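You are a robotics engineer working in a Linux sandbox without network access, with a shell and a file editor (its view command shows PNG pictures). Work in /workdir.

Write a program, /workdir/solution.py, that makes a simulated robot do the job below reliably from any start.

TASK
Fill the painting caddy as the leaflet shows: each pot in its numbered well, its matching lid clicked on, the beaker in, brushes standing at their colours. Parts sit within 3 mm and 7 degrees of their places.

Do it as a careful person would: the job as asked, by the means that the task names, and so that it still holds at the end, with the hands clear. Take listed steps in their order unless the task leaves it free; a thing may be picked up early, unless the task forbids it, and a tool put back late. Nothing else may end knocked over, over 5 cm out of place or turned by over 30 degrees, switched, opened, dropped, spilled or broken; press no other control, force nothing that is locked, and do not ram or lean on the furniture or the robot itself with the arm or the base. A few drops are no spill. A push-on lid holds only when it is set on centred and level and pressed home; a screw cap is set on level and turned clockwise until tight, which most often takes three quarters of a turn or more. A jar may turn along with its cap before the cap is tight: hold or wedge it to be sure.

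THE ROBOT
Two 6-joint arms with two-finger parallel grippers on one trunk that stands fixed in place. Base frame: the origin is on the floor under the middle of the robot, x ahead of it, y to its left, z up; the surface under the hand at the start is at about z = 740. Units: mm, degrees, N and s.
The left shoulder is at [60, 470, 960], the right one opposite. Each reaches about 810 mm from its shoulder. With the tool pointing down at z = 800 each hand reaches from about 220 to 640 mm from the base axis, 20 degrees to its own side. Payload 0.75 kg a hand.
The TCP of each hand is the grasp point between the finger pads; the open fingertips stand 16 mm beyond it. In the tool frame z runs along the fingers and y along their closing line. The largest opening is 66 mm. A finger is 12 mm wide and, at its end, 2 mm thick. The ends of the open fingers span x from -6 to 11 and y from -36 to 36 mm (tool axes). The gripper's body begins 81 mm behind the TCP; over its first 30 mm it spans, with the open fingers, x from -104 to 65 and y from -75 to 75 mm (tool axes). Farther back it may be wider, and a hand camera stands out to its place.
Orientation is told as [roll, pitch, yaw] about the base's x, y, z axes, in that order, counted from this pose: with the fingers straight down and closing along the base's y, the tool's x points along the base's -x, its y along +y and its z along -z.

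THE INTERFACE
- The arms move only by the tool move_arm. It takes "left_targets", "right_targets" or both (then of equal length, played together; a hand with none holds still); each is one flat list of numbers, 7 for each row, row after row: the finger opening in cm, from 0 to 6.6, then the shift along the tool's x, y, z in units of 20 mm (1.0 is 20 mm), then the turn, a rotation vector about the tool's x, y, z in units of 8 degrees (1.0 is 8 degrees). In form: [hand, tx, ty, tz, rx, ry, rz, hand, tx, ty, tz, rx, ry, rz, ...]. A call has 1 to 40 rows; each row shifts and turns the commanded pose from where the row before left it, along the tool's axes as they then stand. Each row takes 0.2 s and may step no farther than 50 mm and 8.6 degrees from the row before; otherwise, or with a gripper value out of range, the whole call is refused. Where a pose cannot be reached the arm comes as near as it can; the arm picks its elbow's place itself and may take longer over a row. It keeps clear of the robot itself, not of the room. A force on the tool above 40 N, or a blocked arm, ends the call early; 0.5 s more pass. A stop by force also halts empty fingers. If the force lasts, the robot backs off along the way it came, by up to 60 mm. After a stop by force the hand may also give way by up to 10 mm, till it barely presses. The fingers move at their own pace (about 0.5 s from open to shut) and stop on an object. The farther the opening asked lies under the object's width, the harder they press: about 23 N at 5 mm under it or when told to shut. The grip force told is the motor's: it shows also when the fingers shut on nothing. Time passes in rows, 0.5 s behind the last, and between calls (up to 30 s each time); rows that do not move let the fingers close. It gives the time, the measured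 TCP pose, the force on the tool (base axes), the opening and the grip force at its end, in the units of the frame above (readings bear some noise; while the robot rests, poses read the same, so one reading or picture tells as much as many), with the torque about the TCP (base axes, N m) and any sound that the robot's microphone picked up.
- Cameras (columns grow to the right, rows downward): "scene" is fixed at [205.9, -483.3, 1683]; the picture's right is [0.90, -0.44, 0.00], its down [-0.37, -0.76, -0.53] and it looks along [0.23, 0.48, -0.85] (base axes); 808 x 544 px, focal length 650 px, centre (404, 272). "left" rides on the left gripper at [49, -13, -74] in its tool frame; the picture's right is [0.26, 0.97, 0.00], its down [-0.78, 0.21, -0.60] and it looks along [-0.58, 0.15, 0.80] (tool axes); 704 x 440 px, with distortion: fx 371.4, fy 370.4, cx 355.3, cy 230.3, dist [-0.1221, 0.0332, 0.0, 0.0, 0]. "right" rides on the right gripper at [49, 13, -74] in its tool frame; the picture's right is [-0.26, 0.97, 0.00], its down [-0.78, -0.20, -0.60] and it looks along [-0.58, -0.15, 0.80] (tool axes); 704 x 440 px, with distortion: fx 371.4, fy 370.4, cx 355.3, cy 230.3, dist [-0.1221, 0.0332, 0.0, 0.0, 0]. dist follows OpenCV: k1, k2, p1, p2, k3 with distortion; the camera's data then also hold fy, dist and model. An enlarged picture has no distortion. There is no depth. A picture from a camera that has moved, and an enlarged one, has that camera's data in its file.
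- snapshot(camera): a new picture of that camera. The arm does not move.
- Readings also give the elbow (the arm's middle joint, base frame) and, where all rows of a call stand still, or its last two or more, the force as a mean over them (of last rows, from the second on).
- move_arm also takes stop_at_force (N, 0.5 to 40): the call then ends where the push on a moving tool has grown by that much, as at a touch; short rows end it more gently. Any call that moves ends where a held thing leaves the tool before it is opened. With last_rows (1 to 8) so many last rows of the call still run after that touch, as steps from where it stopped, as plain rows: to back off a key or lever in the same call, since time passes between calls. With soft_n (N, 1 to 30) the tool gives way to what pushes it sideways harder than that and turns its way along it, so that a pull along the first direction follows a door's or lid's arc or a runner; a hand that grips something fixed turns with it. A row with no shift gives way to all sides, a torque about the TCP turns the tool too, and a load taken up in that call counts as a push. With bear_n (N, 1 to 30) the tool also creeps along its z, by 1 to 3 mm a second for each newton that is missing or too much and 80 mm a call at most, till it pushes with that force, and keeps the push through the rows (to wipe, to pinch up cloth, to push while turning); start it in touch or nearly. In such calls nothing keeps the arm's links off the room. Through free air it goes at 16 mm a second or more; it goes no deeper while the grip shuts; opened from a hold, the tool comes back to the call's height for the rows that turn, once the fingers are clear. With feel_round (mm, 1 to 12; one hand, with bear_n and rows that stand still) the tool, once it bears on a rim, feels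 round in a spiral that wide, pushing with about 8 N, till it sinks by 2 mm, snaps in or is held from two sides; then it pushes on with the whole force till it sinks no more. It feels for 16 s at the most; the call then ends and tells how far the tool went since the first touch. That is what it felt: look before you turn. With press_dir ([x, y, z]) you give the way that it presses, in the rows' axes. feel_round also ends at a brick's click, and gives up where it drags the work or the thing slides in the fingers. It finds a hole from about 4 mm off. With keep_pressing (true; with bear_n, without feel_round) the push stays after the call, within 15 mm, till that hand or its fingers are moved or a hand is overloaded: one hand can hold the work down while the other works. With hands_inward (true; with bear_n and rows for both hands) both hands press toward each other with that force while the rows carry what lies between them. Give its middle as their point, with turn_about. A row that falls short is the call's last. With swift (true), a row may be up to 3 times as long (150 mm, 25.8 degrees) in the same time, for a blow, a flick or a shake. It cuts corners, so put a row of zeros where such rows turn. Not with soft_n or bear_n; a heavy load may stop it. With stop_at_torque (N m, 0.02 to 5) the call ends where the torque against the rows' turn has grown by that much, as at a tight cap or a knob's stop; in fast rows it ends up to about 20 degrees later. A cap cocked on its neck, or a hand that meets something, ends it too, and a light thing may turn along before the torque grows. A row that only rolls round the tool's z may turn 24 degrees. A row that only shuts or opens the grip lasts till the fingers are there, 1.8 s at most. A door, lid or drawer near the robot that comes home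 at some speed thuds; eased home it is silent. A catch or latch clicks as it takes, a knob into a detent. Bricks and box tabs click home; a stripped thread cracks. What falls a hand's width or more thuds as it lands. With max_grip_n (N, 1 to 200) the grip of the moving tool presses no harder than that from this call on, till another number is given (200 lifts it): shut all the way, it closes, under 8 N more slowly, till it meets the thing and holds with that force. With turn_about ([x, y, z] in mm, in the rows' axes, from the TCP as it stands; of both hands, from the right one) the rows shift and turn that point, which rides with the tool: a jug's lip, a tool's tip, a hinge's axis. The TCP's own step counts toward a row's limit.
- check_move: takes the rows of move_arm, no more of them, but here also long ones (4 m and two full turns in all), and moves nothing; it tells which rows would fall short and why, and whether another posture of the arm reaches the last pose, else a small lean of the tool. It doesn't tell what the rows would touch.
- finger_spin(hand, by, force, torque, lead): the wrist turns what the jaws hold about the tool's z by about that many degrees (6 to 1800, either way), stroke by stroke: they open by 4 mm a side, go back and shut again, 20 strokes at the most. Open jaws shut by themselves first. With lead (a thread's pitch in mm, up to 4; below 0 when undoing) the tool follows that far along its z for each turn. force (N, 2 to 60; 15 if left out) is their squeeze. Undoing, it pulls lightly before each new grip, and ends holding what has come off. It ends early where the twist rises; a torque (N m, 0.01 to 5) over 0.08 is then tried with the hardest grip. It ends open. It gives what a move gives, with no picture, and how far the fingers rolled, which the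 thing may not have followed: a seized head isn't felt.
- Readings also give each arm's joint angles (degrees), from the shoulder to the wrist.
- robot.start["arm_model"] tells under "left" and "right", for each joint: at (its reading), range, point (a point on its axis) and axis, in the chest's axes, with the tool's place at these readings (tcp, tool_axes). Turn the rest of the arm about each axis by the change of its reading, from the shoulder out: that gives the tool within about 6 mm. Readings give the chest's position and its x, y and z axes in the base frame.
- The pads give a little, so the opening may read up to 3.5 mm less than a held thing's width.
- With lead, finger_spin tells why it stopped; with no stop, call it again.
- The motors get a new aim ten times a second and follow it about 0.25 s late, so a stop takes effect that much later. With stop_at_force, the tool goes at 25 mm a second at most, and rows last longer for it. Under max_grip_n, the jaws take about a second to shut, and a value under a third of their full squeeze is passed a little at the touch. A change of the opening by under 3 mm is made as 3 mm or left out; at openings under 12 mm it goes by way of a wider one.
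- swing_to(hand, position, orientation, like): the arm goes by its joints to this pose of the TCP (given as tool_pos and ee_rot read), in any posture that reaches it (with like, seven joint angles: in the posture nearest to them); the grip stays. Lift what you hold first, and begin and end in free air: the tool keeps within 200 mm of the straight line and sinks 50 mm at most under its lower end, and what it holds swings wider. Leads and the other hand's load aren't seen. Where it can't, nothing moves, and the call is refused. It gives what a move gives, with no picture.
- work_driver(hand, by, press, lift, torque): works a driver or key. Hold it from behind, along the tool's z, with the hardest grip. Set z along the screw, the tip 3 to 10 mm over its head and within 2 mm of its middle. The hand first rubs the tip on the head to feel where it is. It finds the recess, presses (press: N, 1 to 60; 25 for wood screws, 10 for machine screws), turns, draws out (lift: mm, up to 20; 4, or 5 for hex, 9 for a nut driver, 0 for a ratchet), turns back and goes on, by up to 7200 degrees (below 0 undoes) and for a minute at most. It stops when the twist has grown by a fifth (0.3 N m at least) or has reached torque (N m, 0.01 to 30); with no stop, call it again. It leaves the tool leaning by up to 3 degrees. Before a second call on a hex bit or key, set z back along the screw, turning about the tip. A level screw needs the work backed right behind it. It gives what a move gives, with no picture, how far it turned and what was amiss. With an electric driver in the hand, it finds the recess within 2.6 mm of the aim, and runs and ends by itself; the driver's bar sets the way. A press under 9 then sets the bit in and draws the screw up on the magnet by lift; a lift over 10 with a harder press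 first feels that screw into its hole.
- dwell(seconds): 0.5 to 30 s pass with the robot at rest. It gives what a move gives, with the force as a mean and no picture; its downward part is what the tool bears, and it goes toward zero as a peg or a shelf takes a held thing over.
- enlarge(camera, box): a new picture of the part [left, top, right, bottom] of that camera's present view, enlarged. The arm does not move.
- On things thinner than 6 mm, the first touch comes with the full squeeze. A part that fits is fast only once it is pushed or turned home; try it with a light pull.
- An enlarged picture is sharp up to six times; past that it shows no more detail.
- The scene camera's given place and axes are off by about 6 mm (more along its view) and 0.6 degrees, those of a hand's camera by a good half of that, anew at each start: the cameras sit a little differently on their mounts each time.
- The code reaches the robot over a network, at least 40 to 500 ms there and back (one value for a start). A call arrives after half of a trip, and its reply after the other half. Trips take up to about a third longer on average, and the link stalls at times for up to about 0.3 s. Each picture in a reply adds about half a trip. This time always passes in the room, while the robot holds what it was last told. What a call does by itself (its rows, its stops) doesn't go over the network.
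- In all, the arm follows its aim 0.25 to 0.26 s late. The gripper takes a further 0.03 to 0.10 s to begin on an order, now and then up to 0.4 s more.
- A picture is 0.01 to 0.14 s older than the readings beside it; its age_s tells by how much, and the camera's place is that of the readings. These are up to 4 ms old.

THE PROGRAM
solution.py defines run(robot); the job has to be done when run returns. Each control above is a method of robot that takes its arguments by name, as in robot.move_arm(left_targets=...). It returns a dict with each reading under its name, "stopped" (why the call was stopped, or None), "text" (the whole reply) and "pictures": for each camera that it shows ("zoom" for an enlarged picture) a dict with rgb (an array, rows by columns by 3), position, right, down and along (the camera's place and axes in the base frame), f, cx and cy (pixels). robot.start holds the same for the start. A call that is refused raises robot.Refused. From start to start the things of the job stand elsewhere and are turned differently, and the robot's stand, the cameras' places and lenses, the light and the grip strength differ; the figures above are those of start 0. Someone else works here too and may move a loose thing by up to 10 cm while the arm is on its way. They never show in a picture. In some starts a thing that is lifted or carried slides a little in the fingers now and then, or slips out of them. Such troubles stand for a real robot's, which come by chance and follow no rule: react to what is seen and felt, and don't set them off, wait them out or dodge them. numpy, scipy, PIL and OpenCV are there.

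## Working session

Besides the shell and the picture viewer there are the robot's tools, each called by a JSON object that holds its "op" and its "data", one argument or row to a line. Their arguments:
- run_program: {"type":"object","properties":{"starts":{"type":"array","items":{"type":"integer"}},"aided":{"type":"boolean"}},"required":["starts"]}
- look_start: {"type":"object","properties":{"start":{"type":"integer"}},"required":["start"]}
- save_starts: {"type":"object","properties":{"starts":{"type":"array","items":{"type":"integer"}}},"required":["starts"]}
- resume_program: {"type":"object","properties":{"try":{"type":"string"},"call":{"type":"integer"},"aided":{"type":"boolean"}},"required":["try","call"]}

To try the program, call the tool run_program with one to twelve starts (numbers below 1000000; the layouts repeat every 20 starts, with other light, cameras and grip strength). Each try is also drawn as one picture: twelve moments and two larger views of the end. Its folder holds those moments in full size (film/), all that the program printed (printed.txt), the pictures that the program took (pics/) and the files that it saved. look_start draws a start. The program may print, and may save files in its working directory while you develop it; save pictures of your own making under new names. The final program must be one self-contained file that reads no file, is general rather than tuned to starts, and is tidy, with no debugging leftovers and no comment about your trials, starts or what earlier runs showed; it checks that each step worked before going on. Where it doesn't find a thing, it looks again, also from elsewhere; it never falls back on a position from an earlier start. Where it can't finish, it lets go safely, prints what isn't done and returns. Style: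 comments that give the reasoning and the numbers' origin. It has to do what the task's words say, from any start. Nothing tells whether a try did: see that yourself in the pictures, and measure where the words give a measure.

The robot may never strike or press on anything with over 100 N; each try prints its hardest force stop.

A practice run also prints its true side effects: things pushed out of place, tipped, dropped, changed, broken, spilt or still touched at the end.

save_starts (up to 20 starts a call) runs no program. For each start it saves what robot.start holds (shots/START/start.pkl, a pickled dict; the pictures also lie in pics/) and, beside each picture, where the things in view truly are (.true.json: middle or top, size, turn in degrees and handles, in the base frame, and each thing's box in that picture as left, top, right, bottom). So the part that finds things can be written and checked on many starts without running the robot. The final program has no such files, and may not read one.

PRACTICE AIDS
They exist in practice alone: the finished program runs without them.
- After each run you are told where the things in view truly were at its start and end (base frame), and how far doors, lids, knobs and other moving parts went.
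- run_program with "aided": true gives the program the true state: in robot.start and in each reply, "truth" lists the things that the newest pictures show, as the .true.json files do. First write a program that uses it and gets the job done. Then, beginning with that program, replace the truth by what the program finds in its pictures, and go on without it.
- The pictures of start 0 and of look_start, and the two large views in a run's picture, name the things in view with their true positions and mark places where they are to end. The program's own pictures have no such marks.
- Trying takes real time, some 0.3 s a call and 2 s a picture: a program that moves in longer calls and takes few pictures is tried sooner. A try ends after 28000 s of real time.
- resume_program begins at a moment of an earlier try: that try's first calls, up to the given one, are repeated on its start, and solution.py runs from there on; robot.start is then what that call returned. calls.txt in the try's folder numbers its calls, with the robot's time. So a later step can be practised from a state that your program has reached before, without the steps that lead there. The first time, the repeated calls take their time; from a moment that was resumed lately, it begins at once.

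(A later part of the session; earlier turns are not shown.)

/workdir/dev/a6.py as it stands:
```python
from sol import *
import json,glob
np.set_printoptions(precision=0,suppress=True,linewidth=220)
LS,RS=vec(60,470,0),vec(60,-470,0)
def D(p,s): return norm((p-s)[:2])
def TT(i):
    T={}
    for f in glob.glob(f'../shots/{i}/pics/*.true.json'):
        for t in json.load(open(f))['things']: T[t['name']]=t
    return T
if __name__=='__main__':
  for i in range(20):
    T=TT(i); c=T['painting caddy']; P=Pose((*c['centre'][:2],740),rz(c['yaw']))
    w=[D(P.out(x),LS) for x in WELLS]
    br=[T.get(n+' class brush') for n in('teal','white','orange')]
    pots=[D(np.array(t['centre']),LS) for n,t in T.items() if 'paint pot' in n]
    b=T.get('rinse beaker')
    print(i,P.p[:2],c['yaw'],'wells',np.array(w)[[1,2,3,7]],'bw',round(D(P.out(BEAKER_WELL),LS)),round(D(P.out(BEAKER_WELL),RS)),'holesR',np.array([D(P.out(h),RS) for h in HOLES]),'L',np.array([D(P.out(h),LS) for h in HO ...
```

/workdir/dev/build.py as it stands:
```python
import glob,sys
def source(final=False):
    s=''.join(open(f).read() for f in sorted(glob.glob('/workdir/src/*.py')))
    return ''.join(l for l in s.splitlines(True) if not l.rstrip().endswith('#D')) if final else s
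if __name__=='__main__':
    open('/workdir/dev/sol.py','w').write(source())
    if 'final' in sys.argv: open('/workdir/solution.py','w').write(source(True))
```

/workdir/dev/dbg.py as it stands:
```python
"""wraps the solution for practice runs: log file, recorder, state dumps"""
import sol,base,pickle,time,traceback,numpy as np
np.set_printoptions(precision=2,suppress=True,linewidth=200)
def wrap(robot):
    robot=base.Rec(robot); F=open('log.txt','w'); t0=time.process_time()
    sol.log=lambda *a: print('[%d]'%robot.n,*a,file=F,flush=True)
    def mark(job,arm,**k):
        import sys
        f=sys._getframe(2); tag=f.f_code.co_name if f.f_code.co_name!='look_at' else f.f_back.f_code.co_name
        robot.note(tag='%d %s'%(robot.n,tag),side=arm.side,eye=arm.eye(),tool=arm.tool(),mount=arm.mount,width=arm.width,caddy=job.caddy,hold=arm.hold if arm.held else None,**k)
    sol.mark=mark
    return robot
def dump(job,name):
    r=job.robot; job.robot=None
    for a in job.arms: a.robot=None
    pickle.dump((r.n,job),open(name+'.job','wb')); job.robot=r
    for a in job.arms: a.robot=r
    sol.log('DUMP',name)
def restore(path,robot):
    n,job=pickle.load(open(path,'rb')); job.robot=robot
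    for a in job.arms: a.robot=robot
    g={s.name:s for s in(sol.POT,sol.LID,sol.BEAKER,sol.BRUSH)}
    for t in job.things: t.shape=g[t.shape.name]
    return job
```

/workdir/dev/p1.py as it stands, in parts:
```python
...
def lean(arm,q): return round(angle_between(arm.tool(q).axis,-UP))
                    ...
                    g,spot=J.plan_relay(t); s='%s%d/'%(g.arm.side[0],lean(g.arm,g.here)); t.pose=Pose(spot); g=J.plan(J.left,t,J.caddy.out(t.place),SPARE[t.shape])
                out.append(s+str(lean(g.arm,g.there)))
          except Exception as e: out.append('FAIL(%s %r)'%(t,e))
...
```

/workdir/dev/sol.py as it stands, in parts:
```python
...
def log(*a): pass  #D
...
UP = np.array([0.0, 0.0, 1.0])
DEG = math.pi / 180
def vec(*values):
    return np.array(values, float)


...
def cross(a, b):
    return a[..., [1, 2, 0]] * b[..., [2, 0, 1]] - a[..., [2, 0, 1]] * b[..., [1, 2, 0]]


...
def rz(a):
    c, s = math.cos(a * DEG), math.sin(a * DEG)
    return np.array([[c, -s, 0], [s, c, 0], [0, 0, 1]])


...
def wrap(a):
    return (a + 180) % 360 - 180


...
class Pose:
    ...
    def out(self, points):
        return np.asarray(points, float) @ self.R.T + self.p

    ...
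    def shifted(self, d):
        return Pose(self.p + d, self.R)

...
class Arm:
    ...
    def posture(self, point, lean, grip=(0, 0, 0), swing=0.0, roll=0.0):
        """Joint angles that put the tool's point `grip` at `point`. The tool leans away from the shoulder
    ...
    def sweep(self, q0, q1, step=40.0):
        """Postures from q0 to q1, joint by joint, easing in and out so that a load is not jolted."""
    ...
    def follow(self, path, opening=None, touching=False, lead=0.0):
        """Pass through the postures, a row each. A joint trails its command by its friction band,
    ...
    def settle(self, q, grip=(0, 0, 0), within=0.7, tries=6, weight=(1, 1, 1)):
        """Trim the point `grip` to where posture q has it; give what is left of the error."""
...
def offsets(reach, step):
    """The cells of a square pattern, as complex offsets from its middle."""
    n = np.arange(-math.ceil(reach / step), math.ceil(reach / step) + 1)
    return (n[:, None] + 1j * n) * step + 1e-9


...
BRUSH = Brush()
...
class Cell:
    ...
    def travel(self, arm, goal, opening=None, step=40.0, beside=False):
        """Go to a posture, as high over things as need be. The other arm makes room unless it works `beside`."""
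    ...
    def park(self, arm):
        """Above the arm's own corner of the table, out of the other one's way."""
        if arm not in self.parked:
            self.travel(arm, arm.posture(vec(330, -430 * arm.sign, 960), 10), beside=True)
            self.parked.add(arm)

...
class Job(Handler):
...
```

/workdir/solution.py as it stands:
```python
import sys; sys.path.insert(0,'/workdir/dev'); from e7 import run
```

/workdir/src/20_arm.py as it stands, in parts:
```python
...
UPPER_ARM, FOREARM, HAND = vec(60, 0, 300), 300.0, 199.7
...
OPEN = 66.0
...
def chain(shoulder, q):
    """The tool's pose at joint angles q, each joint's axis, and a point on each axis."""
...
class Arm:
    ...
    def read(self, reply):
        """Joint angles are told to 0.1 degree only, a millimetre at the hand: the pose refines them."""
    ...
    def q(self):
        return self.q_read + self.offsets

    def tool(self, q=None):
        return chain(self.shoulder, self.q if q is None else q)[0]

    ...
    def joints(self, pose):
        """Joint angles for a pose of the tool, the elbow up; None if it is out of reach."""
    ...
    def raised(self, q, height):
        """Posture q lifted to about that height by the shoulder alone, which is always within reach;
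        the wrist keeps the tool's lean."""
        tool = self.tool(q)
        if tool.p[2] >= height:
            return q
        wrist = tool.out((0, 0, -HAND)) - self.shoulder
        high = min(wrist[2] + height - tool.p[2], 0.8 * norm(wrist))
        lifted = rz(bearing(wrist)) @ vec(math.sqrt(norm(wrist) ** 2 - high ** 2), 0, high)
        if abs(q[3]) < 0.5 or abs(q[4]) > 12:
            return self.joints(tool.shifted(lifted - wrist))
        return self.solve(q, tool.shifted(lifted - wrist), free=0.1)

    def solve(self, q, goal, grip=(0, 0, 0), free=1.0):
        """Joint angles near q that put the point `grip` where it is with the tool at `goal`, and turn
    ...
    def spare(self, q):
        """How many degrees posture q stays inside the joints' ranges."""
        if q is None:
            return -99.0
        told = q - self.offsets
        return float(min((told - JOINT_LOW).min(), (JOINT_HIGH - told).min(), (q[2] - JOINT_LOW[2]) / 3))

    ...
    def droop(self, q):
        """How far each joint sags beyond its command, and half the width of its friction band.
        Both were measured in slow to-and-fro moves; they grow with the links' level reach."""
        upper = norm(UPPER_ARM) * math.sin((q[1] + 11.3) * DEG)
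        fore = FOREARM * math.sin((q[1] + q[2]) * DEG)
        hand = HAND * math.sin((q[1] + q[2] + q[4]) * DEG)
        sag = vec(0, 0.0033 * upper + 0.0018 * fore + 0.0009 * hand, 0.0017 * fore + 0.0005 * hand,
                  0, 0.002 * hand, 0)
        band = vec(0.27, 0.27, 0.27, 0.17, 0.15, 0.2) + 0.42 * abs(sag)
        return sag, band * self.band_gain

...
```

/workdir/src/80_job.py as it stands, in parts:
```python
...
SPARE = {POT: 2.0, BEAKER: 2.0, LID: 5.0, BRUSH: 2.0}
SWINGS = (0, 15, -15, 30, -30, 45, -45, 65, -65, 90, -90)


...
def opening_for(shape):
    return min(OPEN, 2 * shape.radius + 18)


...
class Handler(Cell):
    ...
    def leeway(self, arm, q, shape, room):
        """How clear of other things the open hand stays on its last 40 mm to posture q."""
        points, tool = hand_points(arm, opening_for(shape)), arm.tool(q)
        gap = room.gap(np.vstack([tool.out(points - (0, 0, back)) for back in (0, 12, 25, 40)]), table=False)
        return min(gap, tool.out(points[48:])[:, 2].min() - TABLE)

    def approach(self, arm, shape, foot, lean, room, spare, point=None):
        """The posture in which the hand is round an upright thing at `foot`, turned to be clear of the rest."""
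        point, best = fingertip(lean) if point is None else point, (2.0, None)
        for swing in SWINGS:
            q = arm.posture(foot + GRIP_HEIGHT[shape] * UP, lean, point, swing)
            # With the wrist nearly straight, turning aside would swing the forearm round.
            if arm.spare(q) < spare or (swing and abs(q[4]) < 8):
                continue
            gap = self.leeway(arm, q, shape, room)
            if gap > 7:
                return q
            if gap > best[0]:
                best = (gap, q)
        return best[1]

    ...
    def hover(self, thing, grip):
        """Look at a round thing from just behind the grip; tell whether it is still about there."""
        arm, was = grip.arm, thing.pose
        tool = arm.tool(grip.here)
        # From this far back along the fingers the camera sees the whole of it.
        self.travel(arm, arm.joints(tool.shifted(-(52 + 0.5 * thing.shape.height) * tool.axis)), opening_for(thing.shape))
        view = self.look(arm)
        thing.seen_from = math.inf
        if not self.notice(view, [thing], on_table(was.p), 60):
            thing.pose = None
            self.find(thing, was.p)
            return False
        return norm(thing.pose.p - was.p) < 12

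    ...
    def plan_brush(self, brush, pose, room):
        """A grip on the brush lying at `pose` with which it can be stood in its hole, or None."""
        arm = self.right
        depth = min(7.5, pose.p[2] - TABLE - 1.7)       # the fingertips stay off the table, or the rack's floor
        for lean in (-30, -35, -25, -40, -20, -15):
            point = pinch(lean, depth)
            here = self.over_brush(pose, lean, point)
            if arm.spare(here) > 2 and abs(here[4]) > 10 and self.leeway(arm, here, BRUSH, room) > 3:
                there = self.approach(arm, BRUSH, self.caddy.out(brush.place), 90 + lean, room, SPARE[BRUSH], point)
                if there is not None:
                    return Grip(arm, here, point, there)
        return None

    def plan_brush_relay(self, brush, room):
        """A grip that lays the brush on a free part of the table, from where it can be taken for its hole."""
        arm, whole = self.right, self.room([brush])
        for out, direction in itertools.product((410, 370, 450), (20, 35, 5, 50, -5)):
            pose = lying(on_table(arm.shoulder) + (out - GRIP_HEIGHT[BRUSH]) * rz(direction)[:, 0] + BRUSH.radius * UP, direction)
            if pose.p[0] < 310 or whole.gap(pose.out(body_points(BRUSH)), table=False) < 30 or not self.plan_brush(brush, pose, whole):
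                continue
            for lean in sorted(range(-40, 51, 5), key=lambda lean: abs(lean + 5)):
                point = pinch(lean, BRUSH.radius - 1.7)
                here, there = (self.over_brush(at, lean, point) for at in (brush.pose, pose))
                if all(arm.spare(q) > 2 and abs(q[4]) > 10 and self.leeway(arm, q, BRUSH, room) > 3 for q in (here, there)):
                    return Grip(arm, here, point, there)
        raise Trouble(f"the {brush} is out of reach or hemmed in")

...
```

```bash
cd /workdir/dev; python3 - <<'E'
p='/workdir/src/20_arm.py'; s=open(p).read()
s=s.replace('''        if abs(q[3]) < 0.5 or abs(q[4]) > 12:
            return self.joints(tool.shifted(lifted - wrist))
        return self.solve(q, tool.shifted(lifted - wrist), free=0.1)
''','''        up = self.joints(tool.shifted(lifted - wrist))
        if up is None:
            return q
        return np.r_[up[:3], q[3], q[4] + (q[1] + q[2] - up[1] - up[2]) * math.cos(q[3] * DEG), q[5]]
''')
s=s.replace('''        """Posture q lifted to about that height by the shoulder alone, which is always within reach;
        the wrist keeps the tool's lean."""''','''        """Posture q lifted to about that height by the shoulder alone, which is always within reach;
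        the wrist keeps the tool's lean as well as it can without rolling."""''')
s=s.replace('''        hand = HAND * math.sin((q[1] + q[2] + q[4]) * DEG)
        sag = vec(0, 0.0033 * upper + 0.0018 * fore + 0.0009 * hand, 0.0017 * fore + 0.0005 * hand,
                  0, 0.002 * hand, 0)
''','''        tool, axes, _ = chain(self.shoulder, q)
        hand = HAND * axes @ cross(UP, tool.axis)
        sag = vec(0, 0.0033 * upper + 0.0018 * fore, 0.0017 * fore, 0, 0, 0) + vec(0, 0.0009, 0.0005, 0.003, 0.002, 0) * hand
''')
open(p,'w').write(s)
p='/workdir/src/80_job.py'; s=open(p).read()
s=s.replace('''            # With the wrist nearly straight, turning aside would swing the forearm round.
            if arm.spare(q) < spare or (swing and abs(q[4]) < 8):
                continue
''','''            if arm.spare(q) < spare or abs(q[4]) < WRIST_BEND:
                continue
''')
s=s.replace('''SWINGS = (0, 15, -15, 30, -30, 45, -45, 65, -65, 90, -90)
''','''SWINGS = (0, 20, -20, 32, -32, 45, -45, 65, -65, 90, -90)
WRIST_BEND = 13.0       # with the wrist straighter than this, a small move may swing the forearm round
''')
s=s.replace("abs(here[4]) > 10","abs(here[4]) > WRIST_BEND").replace("abs(q[4]) > 10 and","abs(q[4]) > WRIST_BEND and")
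s=s.replace("self.travel(arm, arm.joints(tool.shifted(-(52 + 0.5 * thing.shape.height) * tool.axis)), opening_for(thing.shape))",
"back = tool.shifted(-(52 + 0.5 * thing.shape.height) * tool.axis)\n        self.travel(arm, arm.solve(grip.here, back, free=0.3), opening_for(thing.shape))")
open(p,'w').write(s)
E
python3 build.py; sed -i "s/out.append(s+str(lean(g.arm,g.there)))/out.append(s+str(lean(g.arm,g.there))+''.join('(%d,%d)'%(q[3],q[4]) for q in (g.here,g.there) if abs(q[3])>45))/" p1.py; python3 p1.py
```

```text
0 12 12 16 26(63,18) 12 12 12 12 r12/12 r40/12 18 - - - - - 22 r0/60(54,27) r0/60(65,25) r5/60(74,23) 0s
1 12 16 24(46,13) 36 12 12 12 20 r12/12 r36/16 26 - - - - - 36 r15/60(54,28) r0/60(63,25) r35/60(71,24) 0s
2 12 16 20 26(70,17) 12 12 12 12 r12/14 r44/16 20 - - - - - 34 60(74,23) 60(86,22) 60(-83,-23) 0s
3 tow 48 [-26.  -4.  -8.] 35->-2 12 16 24 34 12 12 12 16 r12/12 r38/18 26 - - - - - 28 60(53,28) 65(84,24) 60(74,23) 0s
4 12 16 22(52,17) 32(-75,-14) 12 12 12 14 r12/12 r30/16 24 - - - - - 26 r5/60(70,24) r5/60(81,23) r5/60(-89,-23) 0s
5 12 12 16 26(66,18) 12 12 12 12 48(83,19) r38/12 18 - - - - - 18 r5/60(79,23) r5/60(89,23) r35/60(-81,-23) 0s
6 tow 16 [-9.  1. -3.] 8->0 20 24(57,18) 28 40 12 12 12 16 r12/22 r36/24 30 - - - - - 42 r15/60(59,26) r15/60(71,24) r35/60(82,23) 0s
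7 tow 12 [-6.  2. -2.] 7->-1 12 12 22 34(-74,-15) 12 12 12 28 r12/12 FAIL(orange lid Trouble('the orange lid is out of reach or hemmed in')) r12/24 - - - - - 36 60(-77,-24) 60(-71,-25) 60(-67,-26) 5s
8 12 16 24 32(82,13) 12 12 12 14 r12/14 r30/18 26 - - - - - 26 r5/60(56,27) r5/60(67,24) r5/60(77,23) 0s
9 20 22(50,18) 24 30(72,20) 12 12 12 12 r12/22 r36/22 32 - - - - - 14 60(75,23) 60(88,23) 60(-80,-23) 0s
10 [yellow lid>r12] tow 60 [-26.  22. -10.] 35->0 18 22 28 38(-74,-16) 12 12 12 16 20 r44/24 30 - - - - - 42 70(89,24) 60(65,24) r5/60(77,23) 0s
11 tow 60 [-31. -14. -10.] 49->0 12 12 20 34 12 12 12 18 12 r48/12 22 - - - - - 36 60(52,28) 60(61,25) 60(68,24) 0s
12 12 12 20 28(68,19) 12 12 12 12 r12/12 r36/14 20 - - - - - 22 60(74,23) 60(84,23) 60(-86,-23) 0s
13 [pink pot>l12] [black pot>l12] tow 44 [-14.  27.  -7.] 31->-2 12 14 24 34(-88,-14) 12 12 12 18 r12/12 r30/16 24 - - - - - 32 70(-50,-35) 70(0,-32) 75(-41,-46) 0s
14 18 22(55,17) 28(45,16) 40 12 12 12 16 r12/18 r46/24 30 - - - - - 26 65(74,24) 65(87,24) 70(0,-17) 0s
15 12 12 14 24(56,18) 12 12 12 12 12 r36/12 14 - - - - - 26 r5/60(59,26) 75(-62,-30) r0/60(75,23) 0s
16 12 16 22 30(-86,-13) 12 12 12 12 r12/14 r36/18 24 - - - - - 38 r5/60(73,23) r5/60(85,23) r5/60(-85,-23) 0s
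17 12 14 22 34(-63,-17) 12 12 12 18 r12/12 r36/14 32 - - - - - 36 75(-68,-28) 70(-74,-26) r5/60(77,23) 0s
18 12 12 18 28(76,18) 12 12 12 14 r12/12 r44/12 20 - - - - - 30 70(-75,-26) 70(-68,-27) 70(-63,-29) 0s
19 tow 72 [-39.  -4. -13.] 47->-1 12 16 24 34(-68,-16) 12 12 12 16 r12/12 r28/18 26 - - - - - 30 60(56,27) 60(67,24) 60(76,23) 0s
```

```bash
cd /workdir/dev; cat > e8.py <<'E'
import dbg,sol,traceback,numpy as np
from sol import *
def run(robot):
    robot=dbg.wrap(robot); J=sol.Job(robot)
    try:
        a=J.right; a.offsets=vec(1,.3,0,-3,1,-2); J.park(J.left)
        foot=a.shoulder*(1,1,0)+rz(30)@vec(690,0,930); g=vec(4,0,100)
        g=vec(90,0,10)
        q=a.posture(foot,62,vec(4,0,10)); sol.log(q)
        for q5 in (12,-12):
            pass
        q0=a.posture(foot,50,vec(4,0,10)); J.travel(a,q0); sol.log('start',q0,a.q)
        for lean in list(range(52,76,2))+list(range(73,50,-2)):
            q=a.posture(foot,lean,vec(4,0,10)); a.follow(a.sweep(a.q,q,6)); e=a.tool().out(g)-a.tool(q).out(g)
            m=a.settle(q,g,within=.7,tries=3)
            sol.log(lean,q[3:],a.q[3:],a.command[3:]+a.offsets[3:],e,m)
    except Exception: sol.log(traceback.format_exc())
E
echo "import sys; sys.path.insert(0,'/workdir/dev'); from e8 import run" > ../solution.py
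```

```text
(no output)
```

{"op": "run_program", "data": {
  "starts": [0]
}}

```text
start 0: the program ran to its end; ended at 70 s after 63 calls; force stops 0; side effects: none; picture: runs/010_start0/film.png
truly, at the start (base frame, mm): painting caddy middle [569.0, 119.0, 764.0], turned -90.0 degrees; yellow paint pot middle [617.0, 434.0, 758.0], turned -98.0 degrees; orange paint pot middle [412.0, 464.0, 758.0], turned -72.0 degrees; red paint pot middle [606.0, 523.0, 758.0], turned -56.0 degrees; pink paint pot middle [392.0, 295.0, 758.0], turned -135.0 degrees; purple paint pot middle [503.0, 530.0, 758.0], turned -95.0 degrees; blue paint pot middle [529.0, 384.0, 758.0], turned -33.0 degrees; green paint pot middle [448.0, 395.0, 758.0], turned -84.0 degrees; black paint pot middle [558.0, 326.0, 758.0], turned -92.0 degrees; rinse beaker middle [701.0, 379.0, 775.0], turned -99.0 degrees; teal class brush middle [624.0, -332.0, 756.0], turned -96.0 degrees; white class brush middle [620.0, -376.0, 756.0], turned -96.0 degrees; orange class brush middle [629.0, -287.0, 756.0], turned -96.0 degrees; yellow pot lid middle [525.0, -202.0, 745.0], turned -80.0 degrees; orange pot lid middle [655.0, -87.0, 745.0], turned -73.0 degrees; red pot lid middle [432.0, -4.0, 745.0], turned -113.0 degrees
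truly, at the end (base frame, mm): painting caddy middle [569.0, 119.0, 764.0], turned -90.0 degrees; yellow paint pot middle [617.0, 434.0, 758.0], turned -98.0 degrees; orange paint pot middle [412.0, 464.0, 758.0], turned -72.0 degrees; red paint pot middle [606.0, 523.0, 758.0], turned -56.0 degrees; pink paint pot middle [392.0, 295.0, 758.0], turned -135.0 degrees; purple paint pot middle [503.0, 530.0, 758.0], turned -95.0 degrees; blue paint pot middle [529.0, 384.0, 758.0], turned -33.0 degrees; green paint pot middle [448.0, 395.0, 758.0], turned -84.0 degrees; black paint pot middle [558.0, 326.0, 758.0], turned -92.0 degrees; rinse beaker middle [701.0, 379.0, 775.0], turned -99.0 degrees; teal class brush middle [624.0, -332.0, 756.0], turned -96.0 degrees; white class brush middle [620.0, -376.0, 756.0], turned -96.0 degrees; orange class brush middle [629.0, -287.0, 756.0], turned -96.0 degrees; yellow pot lid middle [525.0, -202.0, 745.0], turned -80.0 degrees; red pot lid middle [432.0, -4.0, 745.0], turned -113.0 degrees; pink pot lid middle [605.0, -209.0, 745.0], turned -76.0 degrees
```

```bash
cd /workdir; cat runs/010_start0/log.txt
```

```text
[1] [30.   38.59 76.04 -0.    3.36  0.  ]
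[2] start [30.   41.11 64.11 -0.   24.78  0.  ] [30.03 41.2  64.34 -0.38 24.3   0.53]
[4] 52 [-0.   21.09  0.  ] [ 0.81 21.31 -0.79] [ 0.56 20.6  -0.56] [-0.23  0.34 -2.05] [-0.18  0.36 -0.36]
[8] 54 [ 0.   17.46 -0.  ] [-1.27 17.38  1.13] [-0.84 17.06  0.67] [-0.31 -0.31  0.95] [0.29 0.46 0.05]
[9] 56 [ 0.   13.87  0.  ] [-0.25 13.62  0.05] [ 0.04 13.11 -0.16] [0.13 0.04 0.22] [-0.13 -0.04 -0.22]
[10] 58 [ 0.   10.33  0.  ] [ 0.52 10.3  -0.39] [ 0.44  9.7  -0.39] [-0.39  0.47  0.18] [ 0.39 -0.47 -0.18]
[11] 60 [0.   6.83 0.  ] [-0.46  6.6   0.34] [-0.38  6.08  0.35] [ 0.2  -0.12  0.29] [-0.2   0.12 -0.29]
[12] 62 [-0.    3.36  0.  ] [-2.6   3.71  2.5 ] [-1.61  2.92  1.52] [-0.04 -0.47 -0.25] [0.04 0.47 0.25]
[16] 64 [-0.   -0.07  0.  ] [-4.67 -0.4   4.53] [-3.94 -0.68  3.93] [-0.17  0.5   0.49] [-1.01  0.62 -0.34]
[20] 66 [ 0.   -3.46  0.  ] [ 2.91 -3.72 -2.79] [ 1.56 -3.95 -1.53] [0.43 0.32 1.72] [ 1.48 -1.09 -0.99]
[24] 68 [ 0.   -6.81 -0.  ] [-1.26 -7.19  1.34] [-1.46 -7.77  1.41] [0.53 1.55 1.33] [-1.21 -0.31 -2.12]
[28] 70 [  0.   -10.13  -0.  ] [  0.82 -10.91  -0.59] [  1.08 -11.01  -0.87] [ 1.09 -0.94 -0.27] [-0.5  -2.22 -2.05]
[31] 72 [  0.   -13.41  -0.  ] [ -1.16 -13.42   1.14] [ -0.71 -14.18   0.63] [-0.2   0.69  0.2 ] [-0.26  0.11 -0.11]
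[35] 74 [  0.   -16.66   0.  ] [  0.12 -16.79  -0.37] [  0.36 -17.32  -0.35] [ 1.33 -1.5   0.12] [ 0.42 -0.77 -0.9 ]
[37] 73 [  0.   -15.04  -0.  ] [  1.04 -14.4   -0.86] [  0.58 -15.    -0.45] [-1.7  -0.21 -2.04] [ 0.31 -0.12 -0.54]
[38] 71 [  0.   -11.78  -0.  ] [  0.62 -11.7   -0.58] [  0.19 -11.89  -0.14] [-0.22 -0.04 -0.61] [0.22 0.04 0.61]
[39] 69 [ 0.   -8.48  0.  ] [ 0.23 -8.4  -0.16] [-0.01 -8.6   0.08] [-0.22  0.55 -0.1 ] [ 0.22 -0.55  0.1 ]
[40] 67 [ 0.   -5.14 -0.  ] [-2.09 -5.02  1.61] [-1.18 -5.25  0.98] [-0.1  -0.53 -0.25] [0.1  0.53 0.25]
[44] 65 [-0.   -1.77  0.  ] [-1.27 -1.79  1.43] [-1.35 -1.88  1.29] [-0.18  0.79  0.42] [ 0.39 -0.5   0.2 ]
[48] 63 [ 0.    1.64 -0.  ] [-0.36  1.78  0.44] [-0.85  1.35  0.96] [0.32 0.73 0.15] [-1.09 -0.89 -1.11]
[52] 61 [ 0.    5.09 -0.  ] [ 4.11  5.22 -4.09] [ 3.44  5.03 -3.43] [ 0.31 -2.76 -0.16] [-1.19  0.12  0.55]
[53] 59 [0.   8.57 0.  ] [-3.77  8.58  3.73] [-2.02  8.39  2.04] [-0.37 -0.1  -0.47] [0.37 0.1  0.47]
[54] 57 [ 0.   12.09  0.  ] [-0.39 12.22  0.11] [-0.07 11.98 -0.11] [-0.17 -0.44 -0.18] [0.17 0.44 0.18]
[58] 55 [ 0.   15.66 -0.  ] [ 0.22 15.72 -0.18] [ 0.59 15.2  -0.56] [-0.17  0.64 -0.87] [-0.86  0.26 -1.15]
[59] 53 [-0.   19.27  0.  ] [ 0.44 19.5  -0.27] [ 0.12 19.23  0.04] [-0.09 -0.1  -0.66] [0.09 0.1  0.66]
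[63] 51 [ 0.   22.93 -0.  ] [-0.16 23.13  0.25] [-0.37 22.9   0.23] [-0.73  0.07 -0.02] [-1.22 -1.18 -0.68]
```

```bash
cd /workdir/dev; python3 - <<'E'
p='/workdir/src/20_arm.py'; s=open(p).read()
s=s.replace('''        up = self.joints(tool.shifted(lifted - wrist))
        if up is None:
            return q
        return np.r_[up[:3], q[3], q[4] + (q[1] + q[2] - up[1] - up[2]) * math.cos(q[3] * DEG), q[5]]
''','''        return self.solve(q, tool.shifted(lifted - wrist), free=0.1)
''').replace("the wrist keeps the tool's lean as well as it can without rolling.","the wrist keeps the tool's lean.")
open(p,'w').write(s)
p='/workdir/src/80_job.py'; s=open(p).read()
s=s.replace('''            if arm.spare(q) < spare or abs(q[4]) < WRIST_BEND:
                continue
            gap = self.leeway(arm, q, shape, room)
            if gap > 7:''','''            if arm.spare(q) < spare or (swing and abs(q[4]) < WRIST_BEND):
                continue
            gap = self.leeway(arm, q, shape, room)
            if gap > (4 if shape is BRUSH else 7):''')
s=s.replace('''WRIST_BEND = 13.0       # with the wrist straighter than this, a small move may swing the forearm round''','''WRIST_BEND = 10.0       # with the wrist straighter than this, turning aside would swing the forearm round''')
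s=s.replace("return min(OPEN, 2 * shape.radius + 18)","return min(OPEN, 2 * shape.radius + (14 if shape is BRUSH else 18))")
s=s.replace("SWINGS = (0, 20, -20, 32, -32,","SWINGS = (0, 15, -15, 30, -30,")
open(p,'w').write(s)
E
python3 build.py; python3 p1.py; echo "import sys; sys.path.insert(0,'/workdir/dev'); from e7 import run" > ../solution.py
```

```text
0 12 12 16 26 12 12 12 12 r12/12 r40/12 18 - - - - - 22 r0/60(0,9) r0/60(0,4) r5/60(0,0) 0s
1 12 16 24 36 12 12 12 20 r12/12 r36/16 26 - - - - - 36 r15/60(0,9) r0/60(0,5) r35/60(0,2) 0s
2 12 16 20 26 12 12 12 12 r12/14 r44/16 20 - - - - - 34 60(0,0) 60(0,-4) 60(0,-8) 0s
3 tow 48 [-26.  -4.  -8.] 35->-2 12 16 24 34 12 12 12 16 r12/12 r38/18 26 - - - - - 28 60(0,10) 65(0,-3) 60(0,0) 0s
4 12 16 22 32 12 12 12 14 r12/12 r30/16 24 - - - - - 26 r5/60(0,2) r5/60(0,-1) r5/60(0,-5) 0s
5 12 12 16 26 12 12 12 12 48(-89,-14) r38/12 18 - - - - - 18 r5/60(0,-1) r5/60(0,-5) r20/60(0,-8) 0s
6 tow 16 [-9.  1. -3.] 8->0 20 24 28 38 12 12 12 16 r12/22 r36/24 30 - - - - - 42 r15/60(0,7) r15/60(0,1) r20/60(0,-2) 0s
7 tow 12 [-6.  2. -2.] 7->-1 12 12 22 34 12 12 12 28 r12/12 r30/14 r12/24 - - - - - 36 60(0,-10) 60(0,-13) 60(0,-16) 1s
8 12 16 24 32 12 12 12 14 r12/14 r30/18 26 - - - - - 26 r5/60(0,8) r5/60(0,3) r5/60(0,0) 0s
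9 20 22 24 30 12 12 12 12 r12/22 r36/22 32 - - - - - 14 60(0,0) 60(0,-4) 60(0,-9) 0s
10 [yellow lid>r12] tow 60 [-26.  22. -10.] 35->0 18 22 28 36 12 12 12 16 20 r44/24 30 - - - - - 42 70(-81,-19) 60(0,4) r5/60(0,0) 0s
11 tow 60 [-31. -14. -10.] 49->0 12 12 20 34 12 12 12 18 12 r48/12 22 - - - - - 36 60(0,10) 60(0,6) 60(0,3) 0s
12 12 12 20 28 12 12 12 12 r12/12 r36/14 20 - - - - - 22 60(0,0) 60(0,-3) 60(0,-7) 0s
13 [pink pot>l12] [black pot>l12] tow 44 [-14.  27.  -7.] 31->-2 12 14 24 34 12 12 12 18 r12/12 r30/16 24 - - - - - 32 70(-39,-33) 70(0,-32) 75(0,-43) 0s
14 18 22 28 38 12 12 12 16 r12/18 r46/24 30 - - - - - 26 65(0,0) 65(0,-4) 70(0,-17) 0s
15 12 12 14 24 12 12 12 12 12 r36/12 14 - - - - - 26 r5/60(0,7) 75(-50,-26) r0/60(0,0) 0s
16 12 16 22 30 12 12 12 12 r12/14 r36/18 24 - - - - - 38 r5/60(0,1) r5/60(0,-3) r5/60(0,-7) 0s
17 12 14 22 34 12 12 12 18 r12/12 r36/14 32 - - - - - 36 75(-86,-38) 70(0,-13) r5/60(0,0) 0s
18 12 12 18 28 12 12 12 14 r12/12 r44/12 20 - - - - - 30 70(88,37) 70(0,-16) 70(0,-19) 0s
19 tow 72 [-39.  -4. -13.] 47->-1 12 16 24 34 12 12 12 16 r12/12 r28/18 26 - - - - - 30 60(0,8) 60(0,3) 60(0,0) 0s
```

{"op": "run_program", "data": {
  "starts": [0,19]
}}

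```text
start 0: the program ran to its end; ended at 480 s after 273 calls; force stops 0; side effects: none; picture: runs/011_start0/film.png
truly, at the start (base frame, mm): painting caddy middle [569.0, 119.0, 764.0], turned -90.0 degrees; yellow paint pot middle [617.0, 434.0, 758.0], turned -98.0 degrees; orange paint pot middle [412.0, 464.0, 758.0], turned -72.0 degrees; red paint pot middle [606.0, 523.0, 758.0], turned -56.0 degrees; pink paint pot middle [392.0, 295.0, 758.0], turned -135.0 degrees; purple paint pot middle [503.0, 530.0, 758.0], turned -95.0 degrees; blue paint pot middle [529.0, 384.0, 758.0], turned -33.0 degrees; green paint pot middle [448.0, 395.0, 758.0], turned -84.0 degrees; black paint pot middle [558.0, 326.0, 758.0], turned -92.0 degrees; rinse beaker middle [701.0, 379.0, 775.0], turned -99.0 degrees; teal class brush middle [624.0, -332.0, 756.0], turned -96.0 degrees; white class brush middle [620.0, -376.0, 756.0], turned -96.0 degrees; orange class brush middle [629.0, -287.0, 756.0], turned -96.0 degrees; yellow pot lid middle [525.0, -202.0, 745.0], turned -80.0 degrees; orange pot lid middle [655.0, -87.0, 745.0], turned -73.0 degrees; red pot lid middle [432.0, -4.0, 745.0], turned -113.0 degrees
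truly, at the end (base frame, mm): painting caddy middle [569.0, 119.0, 764.0], turned -90.0 degrees; yellow paint pot middle [617.0, 434.0, 758.0], turned -98.0 degrees; orange paint pot middle [412.0, 464.0, 758.0], turned -72.0 degrees; red paint pot middle [606.0, 523.0, 758.0], turned -56.0 degrees; pink paint pot middle [610.0, 78.0, 774.0], turned -139.0 degrees; purple paint pot middle [503.0, 530.0, 758.0], turned -95.0 degrees; blue paint pot middle [529.0, 384.0, 758.0], turned -33.0 degrees; green paint pot middle [448.0, 395.0, 758.0], turned -84.0 degrees; black paint pot middle [558.0, 326.0, 758.0], turned -92.0 degrees; rinse beaker middle [539.0, 2.0, 791.0], turned -136.0 degrees; teal class brush middle [621.0, 33.0, 836.0], turned -6.0 degrees; white class brush middle [621.0, 3.0, 836.0], turned -65.0 degrees; orange class brush middle [620.0, -27.0, 836.0], turned -36.0 degrees; yellow pot lid middle [525.0, -202.0, 745.0], turned -80.0 degrees; orange pot lid middle [655.0, -87.0, 745.0], turned -73.0 degrees; red pot lid middle [432.0, -4.0, 745.0], turned -113.0 degrees

start 19: the program ran to its end; ended at 426 s after 250 calls; force stops 0; side effects: none; picture: runs/011_start19/film.png
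truly, at the start (base frame, mm): painting caddy middle [626.0, 100.0, 764.0], turned -80.0 degrees; yellow paint pot middle [572.0, 387.0, 758.0], turned -80.0 degrees; orange paint pot middle [370.0, 465.0, 758.0], turned -74.0 degrees; red paint pot middle [575.0, 559.0, 758.0], turned -83.0 degrees; pink paint pot middle [392.0, 250.0, 758.0], turned -94.0 degrees; purple paint pot middle [388.0, 408.0, 758.0], turned -110.0 degrees; blue paint pot middle [547.0, 462.0, 758.0], turned -75.0 degrees; green paint pot middle [502.0, 380.0, 758.0], turned -95.0 degrees; black paint pot middle [448.0, 251.0, 758.0], turned -87.0 degrees; rinse beaker middle [664.0, 332.0, 775.0], turned -87.0 degrees; teal class brush middle [471.0, -338.0, 756.0], turned -88.0 degrees; white class brush middle [473.0, -382.0, 756.0], turned -88.0 degrees; orange class brush middle [470.0, -293.0, 756.0], turned -88.0 degrees; yellow pot lid middle [522.0, -186.0, 745.0], turned -106.0 degrees; orange pot lid middle [651.0, -131.0, 745.0], turned -90.0 degrees; red pot lid middle [397.0, -88.0, 745.0], turned -74.0 degrees
truly, at the end (base frame, mm): painting caddy middle [596.0, 98.0, 764.0], turned -93.0 degrees; yellow paint pot middle [572.0, 387.0, 758.0], turned -80.0 degrees; orange paint pot middle [370.0, 465.0, 758.0], turned -74.0 degrees; red paint pot middle [575.0, 559.0, 758.0], turned -83.0 degrees; pink paint pot middle [636.0, 55.0, 774.0], turned -98.0 degrees; purple paint pot middle [388.0, 408.0, 758.0], turned -110.0 degrees; blue paint pot middle [547.0, 462.0, 758.0], turned -75.0 degrees; green paint pot middle [502.0, 380.0, 758.0], turned -95.0 degrees; black paint pot middle [448.0, 251.0, 758.0], turned -87.0 degrees; rinse beaker middle [664.0, 332.0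, 775.0], turned -87.0 degrees; teal class brush middle [471.0, -338.0, 756.0], turned -88.0 degrees; white class brush middle [473.0, -382.0, 756.0], turned -88.0 degrees; orange class brush middle [470.0, -293.0, 756.0], turned -88.0 degrees; yellow pot lid middle [522.0, -186.0, 745.0], turned -106.0 degrees; orange pot lid middle [651.0, -131.0, 745.0], turned -90.0 degrees; red pot lid middle [397.0, -88.0, 745.0], turned -74.0 degrees
```

```bash
cd /workdir; for s in 0 19; do echo == $s; sed -n '/dots/,$p' runs/011_start$s/log.txt | grep -v '  seen' | cut -c1-200; done
```

```text
== 0
[29] dots ['teal', 'white', 'orange'] [array([181.17,   0.56, 182.26], dtype=float32), array([178.64,   0.  , 254.45], dtype=float32), array([ 25.56,   0.76, 253.56], dtype=float32)]
[47] DUMP survey
[47] missing []
[47] tow -6.62323081616978 0 []
[47] DUMP tow
[47] ===== pink pot
[50] fetch pink pot [-28.29  18.08 134.25  -0.     3.66   0.  ] [-35.74  64.44  36.92   0.    54.65  -0.  ]
[54]   shut [-1.04 -0.73 -0.16] 0.0
[54] TROUBLE the fingers have not closed on what they should
[57] ===== pink pot
[63] fetch pink pot [-35.95   9.52 152.38   0.    -5.9    0.  ] [-35.74  64.44  36.92   0.    54.65  -0.  ]
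[68]   shut [-0.02 -0.02 -0.06] 30.4
[71]   hold 53 82 -3 -16 [ 0.52 -0.32 -0.38 -0.34 -0.31  0.  ] 30.4
[71]   caddy_in 172 179 [-0.27 -0.4  -0.12 -0.06 -0.04  0.03]
[80]   ready [ 0.21  1.34 -6.48]
[81]   pushed 1 [-0.59  0.29 -3.58] [-12.4   9.2   2.4] 30.4 False
[82]   pushed 3 [0.15 0.1  0.01] [-1.7 -0.1  7.3] 30.4 False
[86]   caddy_in 162 168 [ 0.07 -0.71 -0.39 -0.15 -0.12 -0.01]
[86]   check pink pot 68 75 [ 0.04 -0.17  0.43 -0.34 -0.2   0.  ] pink
[86] DUMP pink_pot
[86] ===== pink lid
[86] relay pink lid right [360.   0. 740.]
[93]   shut [ 0.4  -0.14  0.05] 34.9
[96]   hold 52 54 0 0 [-0.07 -0.09 -0.1  -0.16  0.44 -0.  ] 34.9
[98]   pushed 1.5 [ 0.91 -0.13  0.14] [-3.4 -6.6  4.2] 34.9 False
[104] fetch pink lid [-57.45  42.54  89.45   0.    22.01  -0.  ] [-35.74  61.19  41.93   0.    50.88   0.  ]
[108]   shut [-0.45 -0.23  0.14] 35.2
[111]   hold 43 54 -3 -16 [ 2.07 -1.42  0.73 -1.55 -0.37  0.07] 35.2
[111]   caddy_in 148 152 [-0.64 -0.36 -0.34 -0.05  0.02 -0.01]
[111]   pot 53 65 [ 0.23 -0.13  0.12]
[113]   ready [ 0.3   0.23 -0.21]
[114]   pushed 3 [ 0.32 -0.37  0.7 ] [-2.   1.9  5.7] 35.2 False
[115] HEARD snap STOP None []
[115]   pushed 16 [ 0.27 -0.45 -0.69] [-6.1  3.5 16.1] 35.2 True
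[119]   caddy_in 174 181 [-0.31 -0.4  -0.51 -0.16 -0.16 -0.01]
[119]   check pink lid 65 73 [-0.11 -0.61  0.22 -0.12 -0.15  0.  ] pink
[119] DUMP pink_lid
[119] ===== white beaker
[121] fetch white beaker [-8.35 55.17 51.78  0.   51.05 -0.  ] [-44.7   62.47  34.24   0.    61.29   0.  ]
[125]   shut [0.55 0.36 0.84] 50.6
[128]   hold 83 92 0 0 [-0.45 -0.35 -0.02 -0.37  0.39  0.  ] 50.6
[128]   caddy_in 60 66 [-0.66 -0.45 -0.29 -0.04 -0.04 -0.  ]
[130]   ready [-0.33 -0.56  0.09]
[131]   pushed 1 [-0.02 -0.59 -0.78] [ 2.4 -2.5  2.1] 50.6 True
[132]   pushed 3 [ 0.38 -0.52 -0.07] [ 2.3 -3.8  6.7] 50.6 True
[136]   caddy_in 140 145 [-0.62 -0.58 -0.28  0.05 -0.    0.11]
[136]   check white beaker 84 86 [-0.02 -0.04  0.48  0.14  0.11 -0.  ] white
[136] DUMP white_beaker
[136] ===== teal brush
[141]   hover 54 70 [0.19 0.33 0.04 0.   0.01 0.28]
[141] fetch teal brush False [13.41 63.52 40.71  0.   75.77 18.93] [ 20.    32.73 105.15   0.    42.12  -0.  ]
[146]   shut [0.89 0.28 0.9 ] 11.5
[149]   hold 22 26 0 0 [ 0.95  0.18 -1.37  0.04 -0.28 -0.  ] 11.5
[151]   pushed 1 [-0.55 -0.23 -0.21] [1.1 0.4 2.7] 11.5 False
[157]   shut [ 0.96 -0.01 -0.31] 11.5
[160]   hold 29 31 0 0 [ 1.05 -0.49 -0.67 -1.17  0.67  0.  ] 11.5
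[163]   caddy_in 145 171 [-0.39  1.03 -0.76  0.05 -0.03  0.01]
[165]   caddy_in 180 237 [-0.26  0.69 -0.35 -0.15 -0.02 -0.05]
[165]   brush [142, 140, 137, 140] 173 [-0.23 -2.41 -2.49  0.41 -0.89 -0.  ]
[167]   ready [-0.43  0.29  0.51]
[168]   pushed 1 [-0.6  -1.57 -5.01] [-3.2 -4.4  3.5] 11.5 False
[169]   pushed 3 [-2.39 -2.21 -6.13] [-4.1 -2.8  5.7] 11.5 False
[175]   caddy_in 151 157 [-0.3  -0.78  0.02  0.08  0.03  0.05]
[175]   check teal brush 63 81 [ 1.78 -0.61 -2.23  0.19  0.7  -0.  ] teal
[175] DUMP teal_brush
[175] ===== white brush
[180]   hover 50 68 [ 0.79  0.18 -0.15  0.    0.05  0.15]
[180] fetch white brush False [ 8.69 66.07 35.49  1.26 83.29 14.26] [ 20.    35.2  100.28   0.    49.52  -0.  ]
[185] TROUBLE the fingers do not get to their place
[188] ===== white brush
[192]   hover 49 67 [ 1.53  0.37 -0.06  0.    0.02  0.17]
[192] fetch white brush False [ 8.68 66.25 35.21  1.26 83.38 14.28] [ 20.    35.2  100.28   0.    49.52  -0.  ]
[199]   shut [ 0.85 -1.31 -0.62] 11.8
[202]   hold 26 26 0 0 [-0.9  -0.18  0.58  0.05 -0.11  0.  ] 11.5
[204]   pushed 1 [-1.66 -0.77 -0.08] [-7.8 -3.8  6. ] 11.5 False
[211]   shut [0.49 0.48 0.87] 11.5
[214]   hold 26 31 0 0 [ 0.35  0.58 -0.87 -0.45  1.24 -0.  ] 11.5
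[217]   caddy_in 115 131 [-0.19  0.22 -0.18 -0.03  0.02 -0.02]
[219]   caddy_in 155 174 [-0.41  0.5  -0.77 -0.16 -0.06  0.02]
[219]   brush [139, 140, 135, 143] 159 [ 0.31 -1.95 -1.59  0.34 -1.23  0.  ]
[223]   ready [0.46 0.01 0.03]
[224]   pushed 1 [-0.29 -0.76 -2.89] [1.  2.2 2.5] 11.5 False
[225]   pushed 3 [-2.12 -1.71 -5.49] [-3.4 -0.1  6. ] 11.5 False
[231]   caddy_in 118 123 [ 0.15 -1.22  0.14  0.06 -0.03  0.05]
[231]   check white brush 70 81 [-0.74  0.4  -0.46 -0.03  0.2  -0.  ] white
[231] DUMP white_brush
[231] ===== orange brush
[236]   hover 56 68 [ 0.75  0.87  0.13 -0.    0.    0.26]
[236] fetch orange brush False [18.22 63.25 41.09 -2.14 71.1  24.52] [ 20.    30.47 109.83   0.    34.7    0.  ]
[243]   shut [-1.72 -0.58  0.8 ] 11.5
[246]   hold 24 25 0 0 [ 1.92  0.43 -2.09  0.2  -0.69 -0.  ] 11.5
[248]   pushed 1 [-1.24 -0.83 -0.78] [-7.2 -2.2  3.3] 11.5 False
[254]   shut [-0.44 -0.04 -0.35] 11.5
[257]   hold 31 31 0 0 [ 0.74  0.02 -1.01 -0.6   0.64 -0.  ] 11.5
[260]   caddy_in 96 103 [-0.56 -0.    0.03  0.    0.08 -0.02]
[262]   caddy_in 110 126 [-0.48  0.65 -0.68 -0.14 -0.05 -0.08]
[262]   brush [72, 121, 119, 77] 143 [ 0.82 -4.36 -1.35  0.04 -0.78 -0.  ]
[264]   ready [-0.19 -0.18 -0.06]
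[265]   pushed 1 [ 0.34 -1.43 -1.73] [1.7 1.2 3.1] 11.5 False
[266]   pushed 3 [-1.68 -1.78 -4.83] [ 1.5 -0.4  4.9] 11.5 False
[272]   caddy_in 82 90 [-0.4  -0.61 -0.36  0.01 -0.02  0.03]
[272]   check orange brush 59 81 [ 0.77 -0.29 -1.22  0.84  1.38 -0.  ] orange
[272] DUMP orange_brush
== 19
[29] dots ['teal', 'white', 'orange'] [array([180.47,   0.58, 133.64], dtype=float32), array([ 24.61,   0.1 , 218.81], dtype=float32), array([ 23.05,   0.81, 200.2 ], dtype=float32)]
[47] DUMP survey
[47] missing []
[47] tow 45.041187238508996 19 [-41.31  -5.08   0.     0.     0.   -13.16]
[47] relay black lid right [400.   0. 740.]
[53]   shut [-0.18 -0.47  0.  ] 0.0
[53] TROUBLE the fingers have not closed on what they should
[56] tow 45.041187238508996 19 [-41.31  -5.08   0.     0.     0.   -13.16]
[56] relay black lid right [400.   0. 740.]
[60] relay black lid right [400.   0. 740.]
[66]   shut [-0.22  0.14  1.11] 35.0
[69]   hold 53 55 0 0 [-0.09 -0.15  0.    0.13  0.17 -0.  ] 35.0
[71]   pushed 1.5 [ 0.18 -0.22 -0.35] [3.9 4.6 6.4] 35.0 False
[76]   caddy_in 190 224 [-1.46  1.81  0.71  0.19 -0.04  0.33]
[81]   shut [-0.84  0.08 -0.  ] 20.6
[87] caddy 497 499 [ 3.78 -5.25 -0.21  0.04 -0.15 -0.13]
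[87] tow 18.32726359125934 8 [-34.     5.58  -0.02   0.     0.   -13.17]
[89]   caddy_in 164 181 [-1.07  2.26  0.82  0.06 -0.13  0.22]
[93]   shut [ 0.29 -0.21  0.95] 19.9
[99] caddy 495 499 [ 4.62 -7.86 -0.05  0.02 -0.12  0.27]
[99] tow 6.893913759805514 3 [-34.83   2.18  -0.     0.     0.   -14.95]
[99] DUMP tow
[99] ===== pink pot
[102] fetch pink pot [-33.5   21.61 137.69   0.   -17.3    0.  ] [-35.93  64.68  41.36   0.    35.96   0.  ]
[106]   shut [-0.55 -0.43  0.27] 30.4
[109]   hold 75 87 0 0 [ 0.15 -0.48 -0.52 -0.76  0.39 -0.  ] 30.4
[109]   caddy_in 171 185 [-0.49  0.85 -0.3  -0.06  0.14  0.04]
[115]   ready [ 0.35 -0.06  0.64]
[116]   pushed 1 [-0.27 -0.39  0.92] [-11.3   7.2   4.1] 30.4 False
[117]   pushed 3 [-0.32  0.34  0.73] [-11.9   9.4   7.4] 30.4 False
[121]   caddy_in 214 220 [-0.58  0.79 -0.29 -0.06 -0.02  0.14]
[121]   check pink pot 69 77 [-0.62  0.29  0.99  0.03 -0.24  0.  ] pink
[121] DUMP pink_pot
[121] ===== pink lid
[121] relay pink lid right [340.   0. 740.]
[128] relay pink lid right [340.   0. 740.]
[134] relay pink lid right [340.   0. 740.]
[140] relay pink lid right [340.   0. 740.]
[146] TROUBLE the pink lid does not stay where it is seen
[149] ===== pink lid
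[149] relay pink lid right [340.   0. 740.]
[155] relay pink lid right [340.   0. 740.]
[161] relay pink lid right [340.   0. 740.]
[165] relay pink lid right [340.   0. 740.]
[171] TROUBLE the pink lid does not stay where it is seen
[174] ===== pink lid
[174] relay pink lid right [340.   0. 740.]
[180] relay pink lid right [340.   0. 740.]
[186] relay pink lid right [340.   0. 740.]
[192] relay pink lid right [340.   0. 740.]
[196] TROUBLE the pink lid does not stay where it is seen
[199] ===== pink lid
[199] relay pink lid right [340.   0. 740.]
[205] relay pink lid right [340.   0. 740.]
[211] relay pink lid right [340.   0. 740.]
[217] relay pink lid right [340.   0. 740.]
[223] TROUBLE the pink lid does not stay where it is seen
[226] ===== pink lid
[226] relay pink lid right [340.   0. 740.]
[232] relay pink lid right [340.   0. 740.]
[238] relay pink lid right [340.   0. 740.]
[244] relay pink lid right [340.   0. 740.]
[250] TROUBLE the pink lid does not stay where it is seen
[250] Traceback (most recent call last):
  File "/workdir/dev/e7.py", line 9, in run
    J.persist(J.fit_in,t); dbg.dump(J,str(t).replace(' ','_'))
    ~~~~~~~~~^^^^^^^^^^^^
  File "/workdir/dev/sol.py", line 1849, in persist
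    raise last
  File "/workdir/dev/sol.py", line 1845, in persist
    return step(*arguments)
  File "/workdir/dev/sol.py", line 1812, in fit_in
    self.put_in(thing, self.fetch_brush(thing) if thing.shape is BRUSH else self.fetch_round(thing))
                                                                            ~~~~~~~~~~~~~~~~^^^^^^^
  File "/workdir/dev/sol.py", line 1491, in fetch_round
    self.relay(thing)
    ~~~~~~~~~~^^^^^^^
  File "/workdir/dev/sol.py", line 1483, in relay
    raise Trouble(f"the {thing} does not stay where it is seen")
sol.Trouble: the pink lid does not stay where it is seen
```

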